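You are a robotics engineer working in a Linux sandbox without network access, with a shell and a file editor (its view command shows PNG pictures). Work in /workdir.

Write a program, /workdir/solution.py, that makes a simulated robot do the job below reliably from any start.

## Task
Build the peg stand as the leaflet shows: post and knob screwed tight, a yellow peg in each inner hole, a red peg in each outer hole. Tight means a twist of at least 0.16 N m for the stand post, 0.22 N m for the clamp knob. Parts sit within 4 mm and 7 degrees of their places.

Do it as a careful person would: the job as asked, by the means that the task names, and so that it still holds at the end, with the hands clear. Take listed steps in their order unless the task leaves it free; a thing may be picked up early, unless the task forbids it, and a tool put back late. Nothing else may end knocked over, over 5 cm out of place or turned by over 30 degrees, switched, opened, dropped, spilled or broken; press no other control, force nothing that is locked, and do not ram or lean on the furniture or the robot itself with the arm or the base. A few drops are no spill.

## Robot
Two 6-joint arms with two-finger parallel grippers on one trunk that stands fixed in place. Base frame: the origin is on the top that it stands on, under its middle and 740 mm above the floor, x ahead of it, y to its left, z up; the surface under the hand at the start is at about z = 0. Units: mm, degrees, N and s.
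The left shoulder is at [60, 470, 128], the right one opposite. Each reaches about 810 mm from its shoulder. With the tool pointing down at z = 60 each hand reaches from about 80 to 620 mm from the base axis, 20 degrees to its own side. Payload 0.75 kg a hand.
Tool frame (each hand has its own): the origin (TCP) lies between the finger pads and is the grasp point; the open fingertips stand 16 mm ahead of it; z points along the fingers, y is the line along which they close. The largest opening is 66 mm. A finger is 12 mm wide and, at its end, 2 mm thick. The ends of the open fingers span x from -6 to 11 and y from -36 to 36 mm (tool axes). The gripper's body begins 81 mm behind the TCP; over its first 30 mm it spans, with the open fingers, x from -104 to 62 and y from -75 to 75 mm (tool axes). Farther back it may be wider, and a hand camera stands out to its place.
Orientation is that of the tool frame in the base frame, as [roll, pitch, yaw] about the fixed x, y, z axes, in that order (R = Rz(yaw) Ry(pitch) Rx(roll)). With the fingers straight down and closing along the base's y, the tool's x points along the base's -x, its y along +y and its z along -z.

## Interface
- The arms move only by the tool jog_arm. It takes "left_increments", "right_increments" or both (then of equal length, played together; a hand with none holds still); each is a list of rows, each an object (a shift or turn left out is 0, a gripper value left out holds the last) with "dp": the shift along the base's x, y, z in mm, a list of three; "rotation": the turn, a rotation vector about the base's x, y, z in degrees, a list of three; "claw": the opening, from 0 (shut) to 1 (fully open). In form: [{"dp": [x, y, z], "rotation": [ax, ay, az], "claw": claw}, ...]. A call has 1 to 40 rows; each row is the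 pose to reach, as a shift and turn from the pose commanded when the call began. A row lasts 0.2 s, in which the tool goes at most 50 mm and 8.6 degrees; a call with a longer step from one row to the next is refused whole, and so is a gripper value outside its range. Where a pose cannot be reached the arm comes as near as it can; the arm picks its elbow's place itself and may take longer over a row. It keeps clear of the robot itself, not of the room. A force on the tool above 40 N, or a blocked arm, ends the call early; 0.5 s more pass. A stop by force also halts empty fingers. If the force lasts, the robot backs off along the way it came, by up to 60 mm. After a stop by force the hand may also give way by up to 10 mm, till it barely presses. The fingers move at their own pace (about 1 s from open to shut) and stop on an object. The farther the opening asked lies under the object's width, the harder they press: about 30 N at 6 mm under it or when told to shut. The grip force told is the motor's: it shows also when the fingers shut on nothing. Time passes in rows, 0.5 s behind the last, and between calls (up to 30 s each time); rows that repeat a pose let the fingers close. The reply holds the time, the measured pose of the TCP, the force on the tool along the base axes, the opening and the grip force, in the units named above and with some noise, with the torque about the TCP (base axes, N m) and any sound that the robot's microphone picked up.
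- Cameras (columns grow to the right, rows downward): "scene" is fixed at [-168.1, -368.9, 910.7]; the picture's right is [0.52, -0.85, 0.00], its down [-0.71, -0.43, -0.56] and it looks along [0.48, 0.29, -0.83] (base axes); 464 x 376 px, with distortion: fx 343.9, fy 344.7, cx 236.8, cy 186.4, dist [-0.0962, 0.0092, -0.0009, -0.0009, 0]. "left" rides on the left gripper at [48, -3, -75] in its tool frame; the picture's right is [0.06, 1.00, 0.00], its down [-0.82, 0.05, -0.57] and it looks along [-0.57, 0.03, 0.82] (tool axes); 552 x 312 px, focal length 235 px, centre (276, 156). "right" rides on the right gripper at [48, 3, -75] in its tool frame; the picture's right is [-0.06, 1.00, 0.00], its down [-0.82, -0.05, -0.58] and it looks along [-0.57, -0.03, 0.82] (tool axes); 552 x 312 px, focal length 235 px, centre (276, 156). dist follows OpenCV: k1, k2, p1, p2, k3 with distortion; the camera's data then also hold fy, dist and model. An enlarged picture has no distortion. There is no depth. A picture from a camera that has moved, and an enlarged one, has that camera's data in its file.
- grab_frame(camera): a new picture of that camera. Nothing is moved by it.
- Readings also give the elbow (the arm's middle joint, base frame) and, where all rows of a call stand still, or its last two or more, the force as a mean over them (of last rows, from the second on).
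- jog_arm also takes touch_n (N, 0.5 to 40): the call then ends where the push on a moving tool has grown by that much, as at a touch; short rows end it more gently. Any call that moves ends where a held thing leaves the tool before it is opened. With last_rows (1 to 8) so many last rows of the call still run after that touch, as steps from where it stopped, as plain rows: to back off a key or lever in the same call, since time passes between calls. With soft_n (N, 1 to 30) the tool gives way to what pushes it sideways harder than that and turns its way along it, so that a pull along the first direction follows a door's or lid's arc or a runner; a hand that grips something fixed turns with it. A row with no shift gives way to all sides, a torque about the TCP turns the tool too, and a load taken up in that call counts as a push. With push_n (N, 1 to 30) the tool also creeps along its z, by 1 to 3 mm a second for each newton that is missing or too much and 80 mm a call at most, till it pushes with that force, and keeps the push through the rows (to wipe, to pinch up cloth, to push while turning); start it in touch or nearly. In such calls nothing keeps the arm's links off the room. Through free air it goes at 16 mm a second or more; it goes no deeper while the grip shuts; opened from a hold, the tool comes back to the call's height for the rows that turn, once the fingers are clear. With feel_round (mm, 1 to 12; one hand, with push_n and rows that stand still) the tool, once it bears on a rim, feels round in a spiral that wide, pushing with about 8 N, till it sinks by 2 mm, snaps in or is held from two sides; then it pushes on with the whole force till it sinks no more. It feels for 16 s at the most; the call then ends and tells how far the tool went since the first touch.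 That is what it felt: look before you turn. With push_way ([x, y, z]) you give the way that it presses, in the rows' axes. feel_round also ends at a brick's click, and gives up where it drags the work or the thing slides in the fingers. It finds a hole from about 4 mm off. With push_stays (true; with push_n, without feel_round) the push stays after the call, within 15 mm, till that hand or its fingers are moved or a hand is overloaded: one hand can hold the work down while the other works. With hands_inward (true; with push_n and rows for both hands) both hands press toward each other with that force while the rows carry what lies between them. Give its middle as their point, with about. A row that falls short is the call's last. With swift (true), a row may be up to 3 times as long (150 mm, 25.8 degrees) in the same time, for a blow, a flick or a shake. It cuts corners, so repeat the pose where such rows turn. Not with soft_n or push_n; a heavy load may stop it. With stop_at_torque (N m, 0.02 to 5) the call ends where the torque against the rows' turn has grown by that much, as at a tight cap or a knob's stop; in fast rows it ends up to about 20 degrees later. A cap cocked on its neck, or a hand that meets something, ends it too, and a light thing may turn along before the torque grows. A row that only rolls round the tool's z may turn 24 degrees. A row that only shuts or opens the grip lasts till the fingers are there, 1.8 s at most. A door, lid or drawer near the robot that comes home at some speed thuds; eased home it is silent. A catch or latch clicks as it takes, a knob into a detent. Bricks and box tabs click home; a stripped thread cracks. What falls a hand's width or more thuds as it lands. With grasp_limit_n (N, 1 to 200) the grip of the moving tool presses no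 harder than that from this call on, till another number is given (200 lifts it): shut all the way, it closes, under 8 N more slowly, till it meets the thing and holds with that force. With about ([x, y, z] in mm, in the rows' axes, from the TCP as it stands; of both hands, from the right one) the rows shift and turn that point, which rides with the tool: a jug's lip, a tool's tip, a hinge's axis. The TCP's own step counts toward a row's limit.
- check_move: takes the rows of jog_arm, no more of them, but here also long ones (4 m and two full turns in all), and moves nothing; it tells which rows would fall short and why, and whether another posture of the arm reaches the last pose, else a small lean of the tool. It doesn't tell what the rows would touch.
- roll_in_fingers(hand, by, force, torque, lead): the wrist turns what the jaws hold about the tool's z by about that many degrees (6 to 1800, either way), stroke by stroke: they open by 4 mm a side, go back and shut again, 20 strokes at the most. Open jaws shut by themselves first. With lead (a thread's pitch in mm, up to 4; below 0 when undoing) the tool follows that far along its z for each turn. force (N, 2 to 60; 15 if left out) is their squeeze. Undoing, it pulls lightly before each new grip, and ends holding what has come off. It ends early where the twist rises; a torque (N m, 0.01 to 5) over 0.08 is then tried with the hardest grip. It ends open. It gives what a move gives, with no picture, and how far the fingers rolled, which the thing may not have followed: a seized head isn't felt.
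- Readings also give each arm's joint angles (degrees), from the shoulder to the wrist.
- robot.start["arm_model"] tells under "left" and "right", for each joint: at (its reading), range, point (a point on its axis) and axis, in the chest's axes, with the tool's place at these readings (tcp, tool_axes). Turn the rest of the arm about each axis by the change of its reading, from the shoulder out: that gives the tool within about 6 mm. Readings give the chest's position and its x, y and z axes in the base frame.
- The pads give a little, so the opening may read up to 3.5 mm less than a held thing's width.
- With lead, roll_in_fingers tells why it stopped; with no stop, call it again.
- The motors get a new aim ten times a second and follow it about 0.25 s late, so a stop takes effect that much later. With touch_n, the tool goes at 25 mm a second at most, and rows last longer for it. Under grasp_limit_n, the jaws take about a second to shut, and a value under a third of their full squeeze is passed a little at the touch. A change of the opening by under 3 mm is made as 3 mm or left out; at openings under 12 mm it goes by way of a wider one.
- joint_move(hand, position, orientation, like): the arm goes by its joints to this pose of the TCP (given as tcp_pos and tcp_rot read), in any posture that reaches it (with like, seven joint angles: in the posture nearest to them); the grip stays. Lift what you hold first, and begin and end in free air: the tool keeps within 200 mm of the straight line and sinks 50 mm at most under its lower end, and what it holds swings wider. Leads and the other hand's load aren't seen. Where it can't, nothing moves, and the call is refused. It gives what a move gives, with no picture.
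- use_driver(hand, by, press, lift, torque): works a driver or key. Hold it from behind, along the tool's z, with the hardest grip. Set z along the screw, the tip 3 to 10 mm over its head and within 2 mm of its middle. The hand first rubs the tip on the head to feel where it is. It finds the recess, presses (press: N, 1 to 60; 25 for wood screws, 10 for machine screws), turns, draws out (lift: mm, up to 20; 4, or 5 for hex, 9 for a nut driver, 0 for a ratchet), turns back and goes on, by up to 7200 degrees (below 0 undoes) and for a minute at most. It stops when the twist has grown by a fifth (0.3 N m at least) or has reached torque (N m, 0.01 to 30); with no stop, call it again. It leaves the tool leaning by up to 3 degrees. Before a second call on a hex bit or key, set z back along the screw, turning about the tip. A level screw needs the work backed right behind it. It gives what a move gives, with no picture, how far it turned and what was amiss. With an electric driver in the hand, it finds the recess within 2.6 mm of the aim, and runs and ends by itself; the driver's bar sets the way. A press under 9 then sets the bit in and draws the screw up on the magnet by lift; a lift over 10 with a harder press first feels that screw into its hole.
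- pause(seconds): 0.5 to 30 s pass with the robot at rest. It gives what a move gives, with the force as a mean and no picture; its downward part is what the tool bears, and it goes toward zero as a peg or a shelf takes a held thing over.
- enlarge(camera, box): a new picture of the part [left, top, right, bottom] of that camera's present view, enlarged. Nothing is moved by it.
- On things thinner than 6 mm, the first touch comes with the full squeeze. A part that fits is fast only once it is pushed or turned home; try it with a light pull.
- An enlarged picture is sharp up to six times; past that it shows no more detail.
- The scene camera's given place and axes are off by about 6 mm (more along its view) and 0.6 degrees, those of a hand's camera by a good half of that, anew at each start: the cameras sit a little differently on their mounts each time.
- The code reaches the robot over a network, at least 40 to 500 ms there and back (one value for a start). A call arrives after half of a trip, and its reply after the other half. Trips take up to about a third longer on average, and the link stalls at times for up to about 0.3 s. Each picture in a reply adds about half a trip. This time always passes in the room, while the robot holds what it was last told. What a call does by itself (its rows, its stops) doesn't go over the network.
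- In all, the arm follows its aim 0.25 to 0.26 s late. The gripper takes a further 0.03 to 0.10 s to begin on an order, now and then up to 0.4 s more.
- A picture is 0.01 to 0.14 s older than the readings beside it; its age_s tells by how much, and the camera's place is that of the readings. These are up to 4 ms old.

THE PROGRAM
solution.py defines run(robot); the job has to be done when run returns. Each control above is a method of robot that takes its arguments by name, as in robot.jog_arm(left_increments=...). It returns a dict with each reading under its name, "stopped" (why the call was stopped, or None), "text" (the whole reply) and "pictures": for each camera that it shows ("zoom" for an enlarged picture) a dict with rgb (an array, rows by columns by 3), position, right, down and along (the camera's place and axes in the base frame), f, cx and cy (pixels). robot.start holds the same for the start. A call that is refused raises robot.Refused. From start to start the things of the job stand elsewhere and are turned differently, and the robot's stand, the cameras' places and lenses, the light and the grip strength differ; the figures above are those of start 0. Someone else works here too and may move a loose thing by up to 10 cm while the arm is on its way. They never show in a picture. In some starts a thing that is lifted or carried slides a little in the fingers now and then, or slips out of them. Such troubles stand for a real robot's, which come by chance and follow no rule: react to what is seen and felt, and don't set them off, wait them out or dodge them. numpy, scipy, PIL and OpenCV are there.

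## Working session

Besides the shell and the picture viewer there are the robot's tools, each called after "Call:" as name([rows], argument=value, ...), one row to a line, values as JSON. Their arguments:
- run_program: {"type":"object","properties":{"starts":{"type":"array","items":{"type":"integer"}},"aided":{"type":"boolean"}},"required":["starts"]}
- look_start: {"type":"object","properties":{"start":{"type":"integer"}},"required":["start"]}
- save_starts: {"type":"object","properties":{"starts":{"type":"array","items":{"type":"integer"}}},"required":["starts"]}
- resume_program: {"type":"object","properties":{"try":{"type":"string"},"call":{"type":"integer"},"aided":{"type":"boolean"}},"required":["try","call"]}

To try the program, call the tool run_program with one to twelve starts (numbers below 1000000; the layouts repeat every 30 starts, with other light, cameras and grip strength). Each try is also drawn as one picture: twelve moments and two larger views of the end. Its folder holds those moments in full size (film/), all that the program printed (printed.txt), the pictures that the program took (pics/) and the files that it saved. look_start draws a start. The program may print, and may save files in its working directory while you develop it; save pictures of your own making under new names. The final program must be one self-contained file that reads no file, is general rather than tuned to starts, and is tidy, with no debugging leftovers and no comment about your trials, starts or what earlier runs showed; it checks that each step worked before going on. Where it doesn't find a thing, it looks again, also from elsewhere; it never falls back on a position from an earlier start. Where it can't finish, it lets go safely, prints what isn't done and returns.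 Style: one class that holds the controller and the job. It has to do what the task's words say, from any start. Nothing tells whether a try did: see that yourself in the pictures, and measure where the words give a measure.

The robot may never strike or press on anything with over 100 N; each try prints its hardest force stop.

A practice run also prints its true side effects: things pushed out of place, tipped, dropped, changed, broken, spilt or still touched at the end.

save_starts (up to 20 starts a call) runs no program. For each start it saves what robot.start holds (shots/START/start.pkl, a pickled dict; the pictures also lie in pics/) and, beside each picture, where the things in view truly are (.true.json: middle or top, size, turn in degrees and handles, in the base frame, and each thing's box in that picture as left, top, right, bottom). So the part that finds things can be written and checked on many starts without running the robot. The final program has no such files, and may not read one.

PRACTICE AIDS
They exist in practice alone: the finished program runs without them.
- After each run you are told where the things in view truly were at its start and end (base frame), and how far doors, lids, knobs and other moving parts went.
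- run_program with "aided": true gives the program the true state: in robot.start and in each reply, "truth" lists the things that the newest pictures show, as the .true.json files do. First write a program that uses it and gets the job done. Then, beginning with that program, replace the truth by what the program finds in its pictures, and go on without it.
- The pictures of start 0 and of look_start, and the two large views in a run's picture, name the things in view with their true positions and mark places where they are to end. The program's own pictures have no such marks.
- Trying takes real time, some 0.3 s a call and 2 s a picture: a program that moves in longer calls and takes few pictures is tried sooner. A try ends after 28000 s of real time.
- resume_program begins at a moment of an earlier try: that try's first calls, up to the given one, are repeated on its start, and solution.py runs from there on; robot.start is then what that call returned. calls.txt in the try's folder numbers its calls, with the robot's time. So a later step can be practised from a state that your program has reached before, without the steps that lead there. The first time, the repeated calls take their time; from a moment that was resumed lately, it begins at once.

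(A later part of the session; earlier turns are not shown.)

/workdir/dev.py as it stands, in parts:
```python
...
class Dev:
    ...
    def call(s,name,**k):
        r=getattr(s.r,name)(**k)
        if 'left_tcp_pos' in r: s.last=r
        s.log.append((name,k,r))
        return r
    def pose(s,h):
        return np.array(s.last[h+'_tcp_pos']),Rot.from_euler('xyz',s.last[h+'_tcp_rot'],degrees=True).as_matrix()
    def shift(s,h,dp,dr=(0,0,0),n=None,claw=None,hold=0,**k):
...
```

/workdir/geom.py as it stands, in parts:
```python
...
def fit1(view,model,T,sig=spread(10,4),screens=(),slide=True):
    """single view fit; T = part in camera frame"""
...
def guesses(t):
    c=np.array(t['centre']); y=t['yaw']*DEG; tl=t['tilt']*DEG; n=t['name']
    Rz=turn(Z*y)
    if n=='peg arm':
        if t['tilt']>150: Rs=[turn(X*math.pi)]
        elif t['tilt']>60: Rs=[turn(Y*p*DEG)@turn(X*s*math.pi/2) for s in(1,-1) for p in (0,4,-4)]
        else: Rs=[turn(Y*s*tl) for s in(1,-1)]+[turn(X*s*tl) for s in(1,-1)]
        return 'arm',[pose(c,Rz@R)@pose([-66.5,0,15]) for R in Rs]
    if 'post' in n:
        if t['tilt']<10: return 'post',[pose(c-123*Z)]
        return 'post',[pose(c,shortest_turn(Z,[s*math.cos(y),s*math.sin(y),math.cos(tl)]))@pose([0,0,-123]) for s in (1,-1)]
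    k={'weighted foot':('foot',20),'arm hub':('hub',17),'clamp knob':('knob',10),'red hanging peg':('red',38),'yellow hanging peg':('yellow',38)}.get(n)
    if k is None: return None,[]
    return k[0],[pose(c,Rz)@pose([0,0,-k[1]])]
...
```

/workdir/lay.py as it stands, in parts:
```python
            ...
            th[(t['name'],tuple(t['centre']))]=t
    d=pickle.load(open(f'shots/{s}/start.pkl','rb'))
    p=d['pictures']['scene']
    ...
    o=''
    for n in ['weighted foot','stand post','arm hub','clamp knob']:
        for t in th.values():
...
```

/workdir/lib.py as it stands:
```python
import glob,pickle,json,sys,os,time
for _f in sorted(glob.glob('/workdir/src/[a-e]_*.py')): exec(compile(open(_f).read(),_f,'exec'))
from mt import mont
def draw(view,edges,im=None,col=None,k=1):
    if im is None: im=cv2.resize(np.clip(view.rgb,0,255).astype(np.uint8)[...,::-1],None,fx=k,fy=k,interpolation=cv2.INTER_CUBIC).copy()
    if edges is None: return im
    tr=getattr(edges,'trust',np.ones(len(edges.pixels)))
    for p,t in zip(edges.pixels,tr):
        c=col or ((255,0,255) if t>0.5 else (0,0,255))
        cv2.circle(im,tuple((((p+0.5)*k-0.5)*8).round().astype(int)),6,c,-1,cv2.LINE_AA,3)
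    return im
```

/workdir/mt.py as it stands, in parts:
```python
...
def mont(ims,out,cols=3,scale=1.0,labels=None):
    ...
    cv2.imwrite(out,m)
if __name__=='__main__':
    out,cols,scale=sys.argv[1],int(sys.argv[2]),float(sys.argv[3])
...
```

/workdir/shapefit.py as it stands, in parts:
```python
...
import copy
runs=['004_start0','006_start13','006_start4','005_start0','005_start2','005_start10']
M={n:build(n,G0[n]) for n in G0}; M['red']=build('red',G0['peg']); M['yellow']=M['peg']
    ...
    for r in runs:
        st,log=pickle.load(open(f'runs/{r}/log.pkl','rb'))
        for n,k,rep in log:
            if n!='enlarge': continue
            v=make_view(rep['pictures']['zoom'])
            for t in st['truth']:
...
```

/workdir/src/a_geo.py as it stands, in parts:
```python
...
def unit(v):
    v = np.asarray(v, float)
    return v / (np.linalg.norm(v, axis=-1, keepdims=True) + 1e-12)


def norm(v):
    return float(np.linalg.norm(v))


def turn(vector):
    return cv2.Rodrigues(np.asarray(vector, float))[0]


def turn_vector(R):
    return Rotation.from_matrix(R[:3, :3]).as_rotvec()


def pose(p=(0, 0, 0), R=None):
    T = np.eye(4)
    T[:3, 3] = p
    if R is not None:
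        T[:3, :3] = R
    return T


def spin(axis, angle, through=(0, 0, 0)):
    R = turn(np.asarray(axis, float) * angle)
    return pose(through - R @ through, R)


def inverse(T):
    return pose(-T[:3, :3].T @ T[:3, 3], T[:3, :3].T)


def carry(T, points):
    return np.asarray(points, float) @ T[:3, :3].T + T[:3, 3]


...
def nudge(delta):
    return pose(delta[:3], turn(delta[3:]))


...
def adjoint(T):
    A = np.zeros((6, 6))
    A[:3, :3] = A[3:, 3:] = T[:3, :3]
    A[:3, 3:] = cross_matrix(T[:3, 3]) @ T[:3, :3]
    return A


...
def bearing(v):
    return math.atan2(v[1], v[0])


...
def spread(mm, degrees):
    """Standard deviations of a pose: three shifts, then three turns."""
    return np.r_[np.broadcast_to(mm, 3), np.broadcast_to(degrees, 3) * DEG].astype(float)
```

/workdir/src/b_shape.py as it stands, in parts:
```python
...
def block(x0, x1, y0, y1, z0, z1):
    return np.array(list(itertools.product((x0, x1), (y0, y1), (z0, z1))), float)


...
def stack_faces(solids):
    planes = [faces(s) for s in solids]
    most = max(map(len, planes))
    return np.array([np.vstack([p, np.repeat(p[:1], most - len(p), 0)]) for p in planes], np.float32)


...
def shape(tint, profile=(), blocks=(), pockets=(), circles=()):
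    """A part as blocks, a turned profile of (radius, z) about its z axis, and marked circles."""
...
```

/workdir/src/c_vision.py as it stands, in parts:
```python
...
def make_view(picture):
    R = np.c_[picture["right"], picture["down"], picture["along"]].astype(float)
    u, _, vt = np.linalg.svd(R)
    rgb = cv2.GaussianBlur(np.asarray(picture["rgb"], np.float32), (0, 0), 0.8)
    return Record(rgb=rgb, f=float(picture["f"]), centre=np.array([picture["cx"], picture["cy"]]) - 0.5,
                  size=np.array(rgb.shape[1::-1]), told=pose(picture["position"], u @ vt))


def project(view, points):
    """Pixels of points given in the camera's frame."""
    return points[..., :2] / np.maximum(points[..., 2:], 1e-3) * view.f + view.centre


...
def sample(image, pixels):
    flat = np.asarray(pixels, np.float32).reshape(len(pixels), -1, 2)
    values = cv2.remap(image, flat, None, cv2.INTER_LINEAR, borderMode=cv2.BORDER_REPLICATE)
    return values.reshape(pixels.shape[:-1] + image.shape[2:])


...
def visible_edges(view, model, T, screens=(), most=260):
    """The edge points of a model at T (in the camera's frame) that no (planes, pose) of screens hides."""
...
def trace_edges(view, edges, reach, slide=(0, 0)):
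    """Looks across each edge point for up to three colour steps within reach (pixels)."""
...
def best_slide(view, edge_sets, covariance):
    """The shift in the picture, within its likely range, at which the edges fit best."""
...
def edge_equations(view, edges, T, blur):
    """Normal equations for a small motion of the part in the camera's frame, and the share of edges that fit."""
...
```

View /workdir/v/a.png

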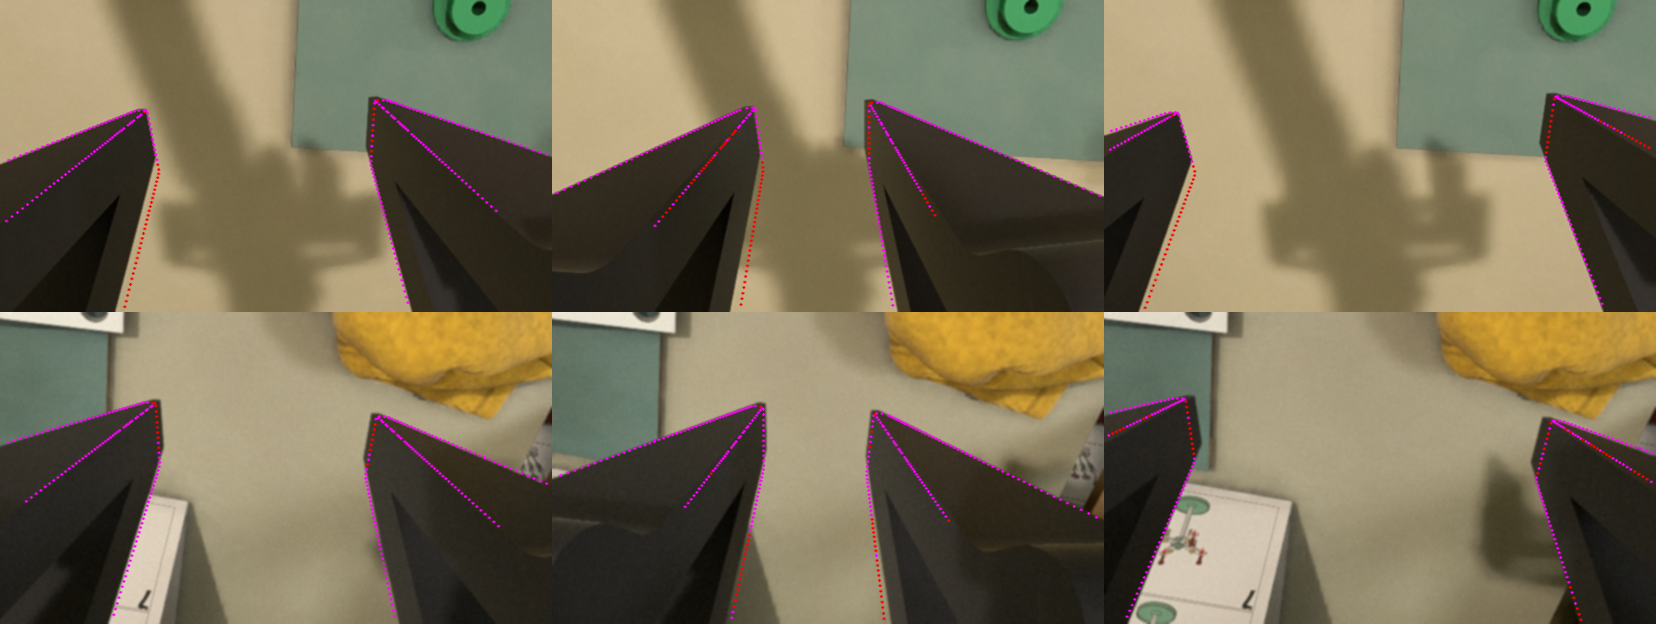

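```bash
cd /workdir; cat > fing.py <<'E'
from geom import *
from scipy.optimize import least_squares
def wedge(g,w,s):
    return np.array([[[[-g[0],g[0]],[-g[6],g[1]]][1-k][ix], s*(w/2+[[g[4],g[2]],[g[5],g[3]]][o][k]), 16 if k else -44] for ix in(0,1) for o in(0,1) for k in(0,1)],float)
g0=np.array([6,22.6,0,2,2,20.,22])
data=[]
def contour(v):
    gr=v.rgb.max(2); m=(gr<np.percentile(gr[200:,:60],50)*0.5+np.median(gr[:60])*0.5).astype(np.uint8)
    m=cv2.morphologyEx(m,cv2.MORPH_OPEN,np.ones((3,3),np.uint8))
    c=np.vstack([c[:,0] for c in cv2.findContours(m,cv2.RETR_EXTERNAL,cv2.CHAIN_APPROX_NONE)[0] if len(c)>300]).astype(float)
    c=c[(c>3).all(1)&(c<v.size-4).all(1)][::3]
    gs=cv2.GaussianBlur(gr,(0,0),1.5); gx=cv2.Sobel(gs,cv2.CV_32F,1,0); gy=cv2.Sobel(gs,cv2.CV_32F,0,1)
    n=unit(np.c_[sample(gx,c[:,None])[:,0],sample(gy,c[:,None])[:,0]]); o=np.arange(-3,3.1,.5)
    pr=np.diff(sample(gr,c[:,None]+o[:,None]*n[:,None]),axis=1).clip(0)**2
    return c+n*((pr*(o[1:]-.25)).sum(1)/(pr.sum(1)+1e-9))[:,None]
for r in ('005_start0','005_start2','005_start10'):
    st,log=pickle.load(open(f'runs/{r}/log.pkl','rb')); last=st
    for n,k,rep in log:
        if 'right_tcp_pos' in rep: last=rep
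        if n=='enlarge' and k['camera']!='scene':
            h=k['camera']; v=make_view(rep['pictures']['zoom'])
            T=pose(last[h+'_tcp_pos'],Rotation.from_euler('xyz',last[h+'_tcp_rot'],degrees=True).as_matrix())
            if last[h+'_gripper_width']>10:
                c=contour(v); w=last[h+'_gripper_width']
                c=c[np.abs(c[:,0]-276)<w*3.2+140]
                data.append((r+h,v,inverse(v.told)@T,w,c))
keys=sorted({d[0] for d in data})
def res(x):
    out=[]
    for k,v,T,w,c in data:
        d=x[7+6*keys.index(k):][:6]; r=[]
        for s in(1,-1):
            eq=ConvexHull(project(v,carry(T@nudge(d),wedge(x,w,s)))).equations
            r.append((c@eq[:,:2].T+eq[:,2]).max(1))
        out.append(np.minimum(*r)*0.5)
    return np.concatenate(out+[(x[7:].reshape(-1,6)/spread(3,.35)).ravel()])
x=np.r_[g0,np.zeros(6*len(keys))]
for fs in (5,1,.3): x=least_squares(res,x,x_scale=np.r_[np.ones(7),np.tile(spread(1,.3),len(keys))],loss='cauchy',f_scale=fs,max_nfev=40).x
g=x[:7]; D={k:x[7+6*i:][:6] for i,k in enumerate(keys)}
print(g.round(2),np.median(np.abs(res(x))))
for k in keys: print(k,D[k][:3].round(2),(D[k][3:]/DEG).round(2))
ims=[]
for k,v,T,w,c in data[:6]:
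    im=draw(v,None)
    for s in(1,-1):
        p=project(v,carry(T@nudge(D[k]),wedge(g,w,s))); cv2.polylines(im,[(p[ConvexHull(p).vertices]*8).astype(np.int32)],True,(255,0,255),1,cv2.LINE_AA,3)
    ims.append(im)
mont(ims,'v/a.png',3)
def mdl(g,w):
    m=shape((-.33,-.33,-.33),blocks=[wedge(g,w,1),wedge(g,w,-1)]); ok=m.points[:,2]>-25; m.points,m.ways=m.points[ok],m.ways[ok]; return m
A={'left':[],'right':[]}
for s in range(30):
    st=pickle.load(open(f'shots/{s}/start.pkl','rb'))
    for h in A:
        v=make_view(st['pictures'][h]); T=inverse(v.told)@pose(st[h+'_tcp_pos'],Rotation.from_euler('xyz',st[h+'_tcp_rot'],degrees=True).as_matrix())
        m=mdl(g,st[h+'_gripper_width']); T1,q,e=fit1(v,m,T,spread(3,.3)); A[h].append(np.r_[(inverse(T)@T1)[:3,3],q])
for h in A: print(h,np.mean(A[h],0).round(2),np.std(A[h],0).round(2))
E
python fing.py
```

```text
[ 4.96 17.04  1.54 -0.12  5.78 28.55 26.01] 0.24592217435110797
005_start0left [-0.92 -2.19  4.63] [0.18 0.31 0.34]
005_start0right [ 1.84 -3.11 -3.24] [ 0.48 -0.12  0.54]
005_start10left [ 4.2   0.04 -1.3 ] [ 0.25 -0.    0.29]
005_start10right [ 8.74 -2.25  0.47] [-0.19  0.45 -0.03]
005_start2left [ 4.83 -0.45 -2.47] [-0.41 -0.02 -0.15]
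005_start2right [ 2.46 -1.48 -4.3 ] [0.85 0.85 0.47]
left [ 1.2  -0.36  0.13  0.85] [2.1  1.96 2.93 0.08]
right [ 1.62 -1.09 -0.3   0.8 ] [2.48 2.52 3.19 0.1 ]
```

View /workdir/v/a.png

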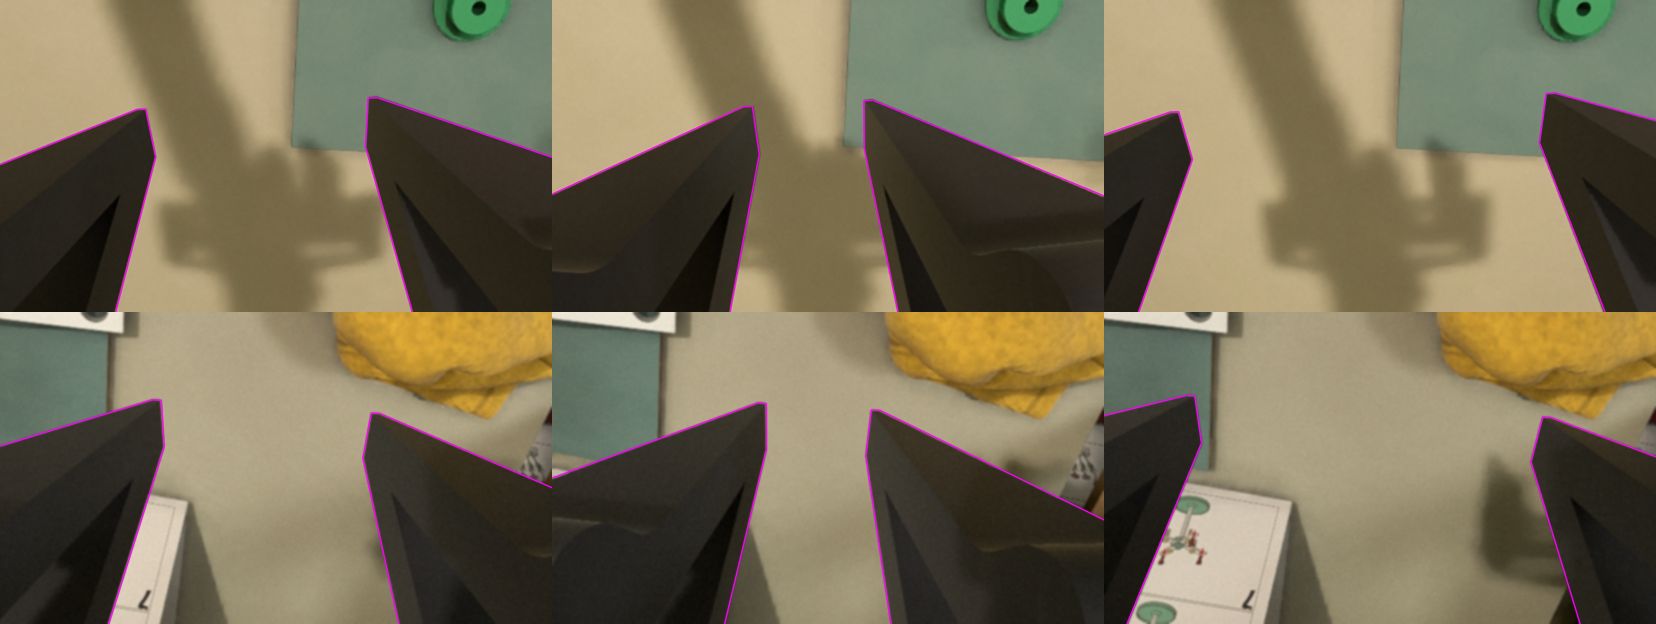

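```bash
cd /workdir/src; cat >> b_shape.py <<'E'


GREEN, WHITE, RED, YELLOW, BLACK = (-1, 1, 0), (0.2, 0.3, 0.5), (1, -1, 0), (0.5, 0.5, -1), (-0.33,) * 3
QUARTERS = [spin(Z, k * math.pi / 2) for k in range(4)]
PEG_PROFILE = [(5, 0), (7, 5), (7, 42.4), (8.25, 42.4), (8.25, 48.3), (12.5, 61.6), (12.5, 72.2), (9.2, 76)]
SHAPES = {
    "foot": shape(GREEN, [(85, 0), (85, 12), (24, 12), (12, 26), (3.6, 26), (3.6, 40)],
                  circles=[(85, 21.7), (81, 21.7)]),
    "post": shape(WHITE, [(11, 0), (11, 192), (16, 198), (16, 200), (4, 200), (4, 246)]),
    "hub": shape(GREEN, [(10.4, 21.6), (10.4, 34)], circles=[(4.4, 34), (4.4, 0)],
                 blocks=[carry(Q, block(-29, 29, -8.5, 8.5, 0, 22)) for Q in QUARTERS[:2]],
                 pockets=[carry(Q, block(11.8, 25.4, -5.4, 5.4, 4, 22)) for Q in QUARTERS]),
    "knob": shape(GREEN, [(24.2, 0.2), (24.2, 4.1), (15.9, 4.1), (15.9, 19.6)], circles=[(4.2, 19.6), (4.2, 0.2)]),
    "arm": shape(WHITE, circles=[(8.9, z, x, 0) for z in (-0.3, -11.6) for x in (63, 115)],
                 blocks=[block(33, 133, -13.5, 13.5, -11.6, -0.3), block(0, 33, -7.4, 7.4, -11.6, -0.3),
                         block(0, 12.9, -5.1, 5.1, -28, -11.6)]),
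    "red": shape(RED, PEG_PROFILE),
    "yellow": shape(YELLOW, PEG_PROFILE),
}


def finger(opening, side):
    """The wedge of one finger, in the tool's frame."""
    sections = {-44: ((-24.6, 18.4), (5.8, 28.5)), 16: ((-3.6, 6.4), (-0.1, 1.55))}
    return np.array([[sections[z][0][i], side * (opening / 2 + sections[z][1][j]), z]
                     for i in (0, 1) for j in (0, 1) for z in sections])
E
cat > d_kin.py <<'E'


# ---------------------------------------------------------------- the arms

HANDS = ("left", "right")
SHOULDER = {"left": np.array([60.0, 470.0, 128.0]), "right": np.array([60.0, -470.0, 128.0])}
MIRROR = {"left": np.array([-1, 1, 1, -1, 1, -1]), "right": np.ones(6)}
UPPER_ARM, FOREARM, HAND_LENGTH = np.array([59.55, 0.0, 300.0]), 300.0, 199.7
JOINT_RANGE = np.array([[-175, 175], [-104, 70], [2, 178], [-175, 175], [-105, 126], [-175, 175]]) * DEG


def chain(hand, q):
    """For joint angles q: the tool's pose, a point on each joint's axis, and the axes."""
    R, p = np.eye(3), SHOULDER[hand]
    points, axes = [], []
    for angle, axis, link in zip(q, (Z, Y, Y, Z, Y, Z), (0 * Z, UPPER_ARM, FOREARM * Z, 0 * Z, 0 * Z, HAND_LENGTH * Z)):
        points.append(p)
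        axes.append(R @ axis)
        R = R @ turn(axis * angle)
        p = p + R @ link
    return pose(p, R), np.array(points), np.array(axes)


def postures(hand, T):
    """The joint angles (elbow up; both ways of the wrist) that give the tool this pose, in or out of range."""
    wrist = T[:3, 3] - HAND_LENGTH * T[:3, 2] - SHOULDER[hand]
    upper, span = norm(UPPER_ARM), norm(wrist)
    bend = (span ** 2 - upper ** 2 - FOREARM ** 2) / (2 * upper * FOREARM)
    if abs(bend) > 1:
        return []
    bend = math.acos(bend)
    kink = math.atan2(UPPER_ARM[0], UPPER_ARM[2])
    lean = (math.atan2(math.hypot(*wrist[:2]), wrist[2])
            - math.atan2(FOREARM * math.sin(bend), upper + FOREARM * math.cos(bend)))
    waist = bearing(wrist)
    R = (turn(Z * waist) @ turn(Y * (lean + bend))).T @ T[:3, :3]
    return [np.array([waist, lean - kink, bend + kink, math.atan2(s * R[1, 2], s * R[0, 2]),
                      s * math.acos(np.clip(R[2, 2], -1, 1)), math.atan2(s * R[2, 1], -s * R[2, 0])]) for s in (1, -1)]


def gravity_moments(points, axes, tool):
    """The moment (N m) of the arm's own weight about each joint."""
    masses = [(1, 0.8, (points[1] + points[2]) / 2), (2, 0.75, (points[2] + points[3]) / 2),
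              (5, 0.9, carry(tool, [-8, 0, -115]))]
    return np.array([sum(axes[j] @ np.cross(c - points[j], -Z) * m for last, m, c in masses if j <= last)
                     for j in range(6)]) * 9.81e-3
E
cat > e_world.py <<'E'


# ---------------------------------------------------------------- the estimate of where everything is
# A tree of frames (hands, cameras, parts) with one covariance over all their errors.

def reserve(world, sd):
    at = slice(len(world.cov), len(world.cov) + len(sd))
    world.cov = np.pad(world.cov, (0, len(sd)))
    world.cov[at, at] = np.diag(np.square(sd))
    return at


def put(world, name, parent, T, sd, model=None):
    """Starts the estimate of a frame afresh at T in its parent's frame; sd is in its own axes."""
    node = world.nodes.get(name)
    if node is None:
        node = world.nodes[name] = Record(at=reserve(world, sd), model=model, arm=None)
    node.parent, node.T = parent, T
    world.cov[node.at], world.cov[:, node.at] = 0, 0
    world.cov[node.at, node.at] = np.diag(np.square(sd))
    return node


def locate(world, name, delta=None, known=None):
    """A frame's pose with the errors delta, and how a change of these moves it (as a twist in the base frame)."""
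    size = len(world.cov)
    if name is None:
        return np.eye(4), np.zeros((6, size))
    if known is not None and name in known:
        return known[name]
    node = world.nodes[name]
    own = np.zeros(node.at.stop - node.at.start) if delta is None else delta[node.at]
    if node.arm:
        T, G = true_tool(node, node.errors + own), np.zeros((6, size))
        G[:, node.at] = node.twists @ node.effects
    else:
        above, G = locate(world, node.parent, delta, known)
        T, G = above @ node.T @ nudge(own), G.copy()
        G[:, node.at] += adjoint(T)
    if known is not None:
        known[name] = T, G
    return T, G


def where(world, name, within=None):
    T = locate(world, name)[0]
    return T if within is None else inverse(locate(world, within)[0]) @ T


def true_tool(node, errors):
    T = np.eye(4)
    for point, axis, angle in zip(node.points, node.axes, node.effects @ errors):
        T = T @ spin(axis, angle, point)
    return T @ node.told


def loosen(world, name, sd, frame=None):
    """Admits that a frame may have moved by sd: in the given frame, else about its middle in the base's axes."""
    node, T = world.nodes[name], where(world, name)
    A = adjoint(inverse(T) @ (pose(carry(T, node.model.middle)) if frame is None else frame))
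    world.cov[node.at, node.at] += (A * np.square(sd)) @ A.T


def hand_over(world, name, parent):
    """Lets a frame ride on another parent from now on, keeping what is known of it."""
    node = world.nodes[name]
    (T, G), (above, G_above) = locate(world, name), locate(world, parent)
    change = np.eye(len(world.cov))
    change[node.at] = adjoint(inverse(T)) @ (G - G_above)
    world.cov = change @ world.cov @ change.T
    node.parent, node.T = parent, inverse(above) @ T


def doubt(world, name, within, point=(0, 0, 0)):
    """The covariance of a frame's point and turn against another frame, in the base's axes."""
    T, G = locate(world, name)
    J = adjoint(pose(-carry(T, point))) @ (G - locate(world, within)[1])
    return J @ world.cov @ J.T


def absorb(world, delta, cov):
    world.cov = (cov + cov.T) / 2
    for node in world.nodes.values():
        if node.arm:
            node.errors = node.errors + delta[node.at]
        else:
            node.T = node.T @ nudge(delta[node.at])


def correct(world, rows, misses, sd):
    """One linear measurement: rows @ errors = misses, within sd."""
    gain = world.cov @ rows.T @ np.linalg.inv(rows @ world.cov @ rows.T + np.diag(np.square(sd)))
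    absorb(world, gain @ misses, world.cov - gain @ rows @ world.cov)


def relative(world, sight, delta, known):
    """A sighted part's pose in the camera's frame, and how the errors move it there."""
    (C, G_camera), (T, G) = (locate(world, n, delta, known) for n in (sight.view.camera, sight.name))
    return inverse(C) @ T, adjoint(inverse(C)) @ (G - G_camera)


def find_edges(world, sight, delta, known, screens):
    T, J = relative(world, sight, delta, known)
    to_camera = inverse(known[sight.view.camera][0])
    model = world.nodes[sight.name].model
    middle = carry(T, model.middle)
    near = []
    for owner, planes, centre, radius in screens:
        if owner != sight.name or planes is not model.planes:
            S = to_camera @ locate(world, owner, delta, known)[0]
            centre = carry(S, centre)
            foot = middle * np.clip(centre @ middle / (middle @ middle), 0, 1)
            if norm(centre - foot) < radius + model.radius * norm(foot) / norm(middle):
                near.append((planes, S))
    sight.edges = visible_edges(sight.view, model, T, near)
    return T, J


def pixel_doubt(sight, T, J, cov):
    seen = carry(T, sight.edges.points.mean(0))
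    push = np.c_[np.eye(2), -seen[:2] / seen[2]] * sight.view.f / seen[2]
    rows = np.c_[push, np.cross(seen, push)] @ J
    return rows, rows @ cov @ rows.T


def rough_fit(world, sights, screens):
    """Slides each part into its place in the picture, the least doubtful first."""
    delta, cov, waiting = np.zeros(len(world.cov)), world.cov, []
    known = {}
    for sight in sights:
        T, J = find_edges(world, sight, delta, known, screens)
        if sight.edges is not None:
            sight.doubt = math.sqrt(np.trace(pixel_doubt(sight, T, J, cov)[1]))
            waiting.append((sight.doubt / (np.ptp(sight.edges.pixels, axis=0).min() + 5) / sight.edges.share, sight))
    waiting = [sight for _, sight in sorted(waiting, key=lambda pair: pair[0])]
    for sight in waiting:
        if sight.doubt < 2.5:
            continue
        T, J = find_edges(world, sight, delta, {}, screens)
        if sight.edges is None:
            continue
        rows, flat = pixel_doubt(sight, T, J, cov)
        if np.trace(flat) > 2.5 ** 2:
            normals = sight.edges.normals
            noise = 2.0 ** 2 * np.linalg.inv(normals.T @ normals / len(normals) + 1e-3 * np.eye(2))
            gain = cov @ rows.T @ np.linalg.inv(flat + noise)
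            delta, cov = delta + gain @ best_slide(sight.view, [sight.edges], flat), cov - gain @ rows @ cov
    return delta, waiting


def fit(world, sights, screens, least=0.55):
    """Fits the parts' edges in the pictures. Gives the errors, their covariance and how surprising they are."""
    delta, sights = rough_fit(world, sights, screens)
    size = len(world.cov)
    information, pull = np.zeros((size, size)), np.zeros(size)
    for reach, blurs, floor in ((9, (4.5, 3.2, 2.3), 0), (6, (2.2, 1.7, 1.3), 0), (4, (1.2, 1.0), 0.8 * least),
                                (3, (0.9, 0.9), least)):
        known = {}
        for sight in sights:
            find_edges(world, sight, delta, known, screens)
            sight.quality = 0.0
        sights = [s for s in sights if s.edges is not None]
        for sight in sights:
            trace_edges(sight.view, sight.edges, reach)
        for blur in blurs:
            information, pull, known = np.zeros((size, size)), np.zeros(size), {}
            for sight in sights:
                T, J = relative(world, sight, delta, known)
                H, g, sight.quality = edge_equations(sight.view, sight.edges, T, blur)
                if sight.quality >= floor:
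                    information += J.T @ H @ J
                    pull += J.T @ g
            pull = np.linalg.solve(np.eye(size) + information @ world.cov, pull + information @ delta)
            delta = world.cov @ pull
    return delta, np.linalg.solve(np.eye(size) + world.cov @ information, world.cov), float(delta @ pull)
E
cd ..; cat > ident.py <<'E'
from geom import *
KIND={'weighted foot':'foot','arm hub':'hub','clamp knob':'knob','red hanging peg':'red','yellow hanging peg':'yellow','peg arm':'arm','stand post':'post'}
def told(r,h): return pose(r[h+'_tcp_pos'],Rotation.from_euler('xyz',r[h+'_tcp_rot'],degrees=True).as_matrix())
def jaws(w):
    m=shape(BLACK,blocks=[finger(w,1),finger(w,-1)]); ok=m.points[:,2]>-25; m.points,m.ways=m.points[ok],m.ways[ok]; return m
def scr(owner,solids):
    c=np.vstack(solids); m=(c.min(0)+c.max(0))/2; return (owner,stack_faces(solids),m,norm(np.ptp(c,axis=0))/2)
def truth_world(st):
    w=Record(nodes={},cov=np.zeros((0,0))); scs=[]
    for i,t in enumerate(st['truth']):
        k,Ws=guesses(t)
        if k is None or k=='post' or (t['tilt']>0): continue
        n=put(w,f'{k}{i}',None,Ws[0],np.zeros(6),SHAPES[k]); loosen(w,f'{k}{i}',spread((.3,.3,.15),(.1,.1,.3 if k in('arm','hub') else 0)))
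        scs.append((f'{k}{i}',n.model.planes,n.model.middle,n.model.radius))
        if k in('red','yellow'): scs.append(scr(None,[carry(Ws[0],block(-26,26,-14,14,0,41))]))
    return w,scs
if __name__=='__main__':
  out={}
  for run in ('005_start0','005_start2','005_start10'):
    st,log=pickle.load(open(f'runs/{run}/log.pkl','rb'))
    w,scs=truth_world(st); names=list(w.nodes)
    for h in HANDS:
        last=st; shots=[]; prev=None; mount=None
        for n,k,r in log:
            if 'right_tcp_pos' in r:
                if n!='pause': prev=last
                last=r
            if n=='enlarge' and k['camera']==h and last[h+'_gripper_width']>60:
                v=make_view(r['pictures']['zoom']); T0=inverse(v.told)@told(last,h); T1,q,e=fit1(v,jaws(66),T0,spread(3,.35)); mount=(inverse(T0),inverse(T1))
            if n=='grab_frame' and k['camera']==h and last['time_s']>20 and norm(np.array(last[h+'_tcp_pos'])-st[h+'_tcp_pos'])>20: shots.append((make_view(r['pictures'][h]),last,prev))
        # sequential filter on joint offsets as a seed
        off=np.zeros(6); res=[]; ims=[]
        for ps in range(2):
          res=[]; ims=[]
          for v,r,prev in shots:
            q=np.delete(r[h+'_joint angles'],2)*DEG*MIRROR[h]; Tt=v.told@inverse(mount[0])
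            q=min(postures(h,Tt),key=lambda a:norm(a-q))
            g=chain(h,q+off)[0]@mount[1]
            put(w,'cam',None,g,spread(8,3 if not off.any() else 1.2)); v.camera='cam'
            S=[Record(view=v,name=n,quality=0,edges=None) for n in names]
            fs=scr('cam',[carry(inverse(mount[1]),b) for s in(1,-1) for b in (finger(66,s),block(-26,24,s*36,s*70,-70,-42))])
            d,cov,chi=fit(w,S,scs+[fs]); good=[s for s in S if s.quality>0.6]
            if len(good)>=3 and chi<60:
                absorb(w,d,cov); C=where(w,'cam'); Tt2=C@inverse(mount[1]); q2=min(postures(h,Tt2),key=lambda a:norm(a-q))
                res.append(dict(q=q,dq=q2-q,C=C,cov=doubt(w,'cam',None),prev=np.delete(prev[h+'_joint angles'],2)*DEG*MIRROR[h],n=len(good)))
                off=np.median([x['dq'] for x in res],0)
            im=draw(v,None)
            for s in S: draw(v,s.edges,im)
            ims.append(im)
        out[run,h]=(mount,res); print(run,h,len(res),len(shots),'dq mean',(np.mean([x['dq'] for x in res],0)/DEG).round(2),'sd',(np.std([x['dq'] for x in res],0)/DEG).round(2),'meas sd',np.median([np.sqrt(np.diag(x['cov']))/spread(1,1) for x in res],0).round(2))
        mont(ims[:12],f'v/id_{run}_{h}.png',4,0.85)
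  pickle.dump(out,open('ident.pkl','wb'))
E
time python ident.py
```

```text
005_start0 left 16 22 dq mean [ 2.24 -0.2  -0.87 -2.92  2.2   1.27] sd [0.57 0.83 1.01 0.49 0.66 0.72] meas sd [0.6  0.42 0.49 0.06 0.09 0.04]
005_start0 right 22 22 dq mean [-0.24  2.03 -2.82 -3.05  4.87  0.7 ] sd [0.62 0.82 1.31 0.31 0.85 0.62] meas sd [0.36 0.29 0.28 0.05 0.07 0.03]
005_start2 left 22 22 dq mean [-0.41  0.61 -0.76  2.18  0.66  2.5 ] sd [0.3  0.42 0.58 0.4  0.43 0.39] meas sd [0.62 0.43 0.42 0.07 0.12 0.04]
005_start2 right 22 22 dq mean [ 2.83  0.48 -0.5  -6.26 -1.02  0.11] sd [0.44 0.63 0.86 0.26 0.42 0.41] meas sd [0.37 0.29 0.28 0.05 0.08 0.04]
005_start10 left 21 22 dq mean [ 3.24 -0.04 -0.12 -5.34  1.73  3.87] sd [0.51 0.77 0.82 0.46 0.76 0.6 ] meas sd [0.6  0.44 0.47 0.07 0.1  0.04]
005_start10 right 22 22 dq mean [ 0.75  0.74 -0.76 -2.47  0.9   1.43] sd [0.27 0.5  0.99 0.36 0.57 0.29] meas sd [0.3  0.28 0.28 0.05 0.07 0.03]
real	0m35.384s
user	0m35.190s
sys	0m1.012s
```

```bash
cd /workdir; cat > ident2.py <<'E'
from geom import *
from scipy.optimize import least_squares
out=pickle.load(open('ident.pkl','rb'))
np.set_printoptions(linewidth=170,suppress=True,precision=2)
for mode in ('off','off+grav','off+grav+sign','off+grav+sign+base','all'):
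  print('==',mode)
  for (run,h),(mount,res) in out.items():
    ch=[chain(h,x['q']) for x in res]; tau=[gravity_moments(c[1],c[2],c[0]) for c in ch]
    sg=[np.tanh((x['q']-x['prev'])/DEG/2) for x in res]
    def model(p,i):
        dq=p[:6]*DEG
        if 'grav' in mode or mode=='all': dq=dq+p[6:12]*DEG*tau[i]
        if 'sign' in mode or mode=='all': dq=dq+p[12:18]*DEG*sg[i]
        if mode=='all': dq=dq+p[30:36]*DEG*np.sin(res[i]['q'])+p[36:42]*DEG*np.cos(res[i]['q'])
        B=pose(SHOULDER[h])@nudge(p[24:30]*spread(1,1))@pose(-SHOULDER[h]) if 'base' in mode or mode=='all' else np.eye(4)
        return B@chain(h,res[i]['q']+dq)[0]@mount[1]@nudge(p[18:24]*spread(1,1))
    def err(p):
        E=[]
        for i,x in enumerate(res):
            M=model(p,i)@inverse(mount[1]); C=x['C']@inverse(mount[1]); E.append(np.r_[C[:3,3]-M[:3,3],turn_vector(C@inverse(M))/DEG])
        return np.array(E)
    pri=np.r_[[5]*6,[3]*6,[1]*6,[2,2,2,.4,.4,.4],[3,3,3,.5,.5,.5],[1]*12]
    f=lambda p: np.r_[(err(p)/[1,1,1,.2,.2,.2]).ravel(),p/pri]
    p=least_squares(f,np.zeros(42),loss='soft_l1').x
    print(run,h[0],'res',1.48*np.median(np.abs(err(p)),0),end=' ')
    if mode=='off+grav+sign': print('\n   off',p[:6],'grav',p[6:12],'sign',p[12:18],'\n   mount(tool)',(mount[1]@nudge(p[18:24]*spread(1,1)))[:3,3]-mount[1][:3,3],p[21:24])
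    elif mode=='all': print('\n   base',p[24:30],'sin',p[30:36],'cos',p[36:42])
    else: print()
print(np.mean(tau,0),np.std(tau,0))
E
python ident2.py
```

```text
== off
005_start0 l res [1.23 0.73 1.26 0.32 0.33 0.16] 
005_start0 r res [2.33 2.23 2.59 0.31 0.32 0.15] 
005_start2 l res [0.98 0.82 0.64 0.16 0.19 0.15] 
005_start2 r res [1.13 0.77 1.22 0.15 0.34 0.15] 
005_start10 l res [2.11 1.42 0.82 0.42 0.54 0.17] 
005_start10 r res [0.59 0.84 1.36 0.26 0.25 0.12] 
== off+grav
005_start0 l res [1.03 1.07 0.98 0.3  0.31 0.15] 
005_start0 r res [1.65 3.09 0.64 0.41 0.21 0.16] 
005_start2 l res [0.83 0.87 0.9  0.13 0.15 0.17] 
005_start2 r res [0.99 0.96 0.79 0.22 0.35 0.16] 
005_start10 l res [2.07 1.95 0.8  0.44 0.49 0.14] 
005_start10 r res [0.53 0.48 1.17 0.16 0.19 0.1 ] 
== off+grav+sign
005_start0 l res [1.04 1.02 1.08 0.29 0.28 0.12] 
   off [ 1.78  0.1   1.69 -2.95  1.6   0.99] grav [-0.   -0.06 -0.56  0.67  0.23  0.9 ] sign [ 0.01  0.02  0.02  0.05 -0.04 -0.07] 
   mount(tool) [ 3.3   2.34 -2.43] [ 0.13  0.01 -0.05]
005_start0 r res [1.49 3.26 0.66 0.37 0.21 0.14] 
   off [-0.34  3.03 -3.64 -3.06  4.72  0.55] grav [ 0.   -0.23  0.33 -0.4  -0.67  2.42] sign [-0.01 -0.04 -0.06 -0.04  0.   -0.04] 
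   mount(tool) [ 0.95 -1.02 -0.14] [0.29 0.   0.05]
005_start2 l res [0.81 0.83 0.85 0.13 0.15 0.14] 
   off [-0.54  0.82 -0.42  2.26  0.51  2.37] grav [-0.   -0.05 -0.06  0.13  0.05  0.38] sign [-0.    0.03  0.01  0.    0.   -0.05] 
   mount(tool) [ 1.56  0.49 -0.05] [ 0.27 -0.13 -0.1 ]
005_start2 r res [0.79 0.72 0.91 0.15 0.3  0.14] 
   off [ 2.89 -0.31 -4.41 -6.2  -1.22  0.23] grav [-0.    0.12  1.15  0.3  -0.4  -0.64] sign [ 0.07 -0.09 -0.05  0.08 -0.02  0.03] 
   mount(tool) [ 3.06  0.52 -0.46] [0.06 0.04 0.02]
005_start10 l res [2.12 2.01 0.87 0.35 0.48 0.19] 
   off [ 3.02  0.57  0.75 -5.28  1.66  3.7 ] grav [-0.   -0.12 -0.26  0.23 -0.61 -0.52] sign [ 0.01  0.05 -0.04 -0.01 -0.07 -0.02] 
   mount(tool) [1.75 0.83 0.28] [0.26 0.12 0.08]
005_start10 r res [0.61 0.58 1.06 0.17 0.19 0.1 ] 
   off [ 0.73  0.41 -3.3  -2.45  0.73  1.35] grav [-0.    0.05  0.78 -0.66  0.07 -0.03] sign [ 0.02 -0.05  0.    0.01 -0.01  0.02] 
   mount(tool) [ 2.18 -0.16 -0.96] [ 0.32 -0.06 -0.02]
== off+grav+sign+base
005_start0 l res [0.82 0.52 1.01 0.15 0.1  0.09] 
005_start0 r res [0.46 0.34 0.45 0.08 0.15 0.08] 
005_start2 l res [0.69 0.59 0.78 0.12 0.09 0.07] 
005_start2 r res [0.68 0.39 0.92 0.14 0.12 0.1 ] 
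005_start10 l res [1.41 0.71 0.46 0.24 0.24 0.08] 
005_start10 r res [0.49 0.44 0.49 0.09 0.13 0.06] 
== all
005_start0 l res [0.82 0.44 0.91 0.14 0.09 0.07] 
   base [ 3.73  3.28  2.63 -0.23  0.01  0.01] sin [ 0.32 -0.16  0.06  0.18 -0.14  0.01] cos [-0.34  0.68 -0.39 -0.1  -0.38  0.03]
005_start0 r res [0.39 0.45 0.47 0.07 0.12 0.06] 
   base [12.43  0.36 -0.08  0.18 -0.32  0.01] sin [-0.16 -0.09 -0.24 -0.16  0.58 -0.01] cos [ 0.2   0.31  0.06  0.05 -0.37  0.1 ]
005_start2 l res [0.56 0.56 0.76 0.12 0.09 0.07] 
   base [ 0.39 -0.48  3.01  0.15  0.45 -0.01] sin [-0.48 -0.22 -0.24  0.11  0.23 -0.06] cos [ 0.14  0.17  0.04 -0.29 -0.09  0.04]
005_start2 r res [0.64 0.46 0.7  0.11 0.12 0.07] 
   base [-3.42  2.68 -0.02 -0.03 -0.17  0.02] sin [ 0.14 -0.08 -0.79  0.04  0.6  -0.02] cos [ 0.18  0.59 -0.42 -0.12 -0.42  0.04]
005_start10 l res [1.41 0.64 0.48 0.21 0.23 0.08] 
   base [ 5.16  5.59  1.06 -0.34  0.49  0.02] sin [-0.18 -0.35 -0.38  0.11  0.36  0.01] cos [-0.18  0.1  -0.04  0.15  0.01  0.05]
005_start10 r res [0.38 0.56 0.46 0.08 0.08 0.05] 
   base [ 3.44  1.02 -0.86  0.23 -0.79  0.01] sin [-0.18 -0.08 -0.14  0.01  0.31 -0.02] cos [-0.25  1.03 -0.1   0.61 -0.25 -0.01]
[ 0.    5.78  3.59 -0.02 -0.09  0.  ] [0.   1.55 0.12 0.24 0.1  0.02]
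```

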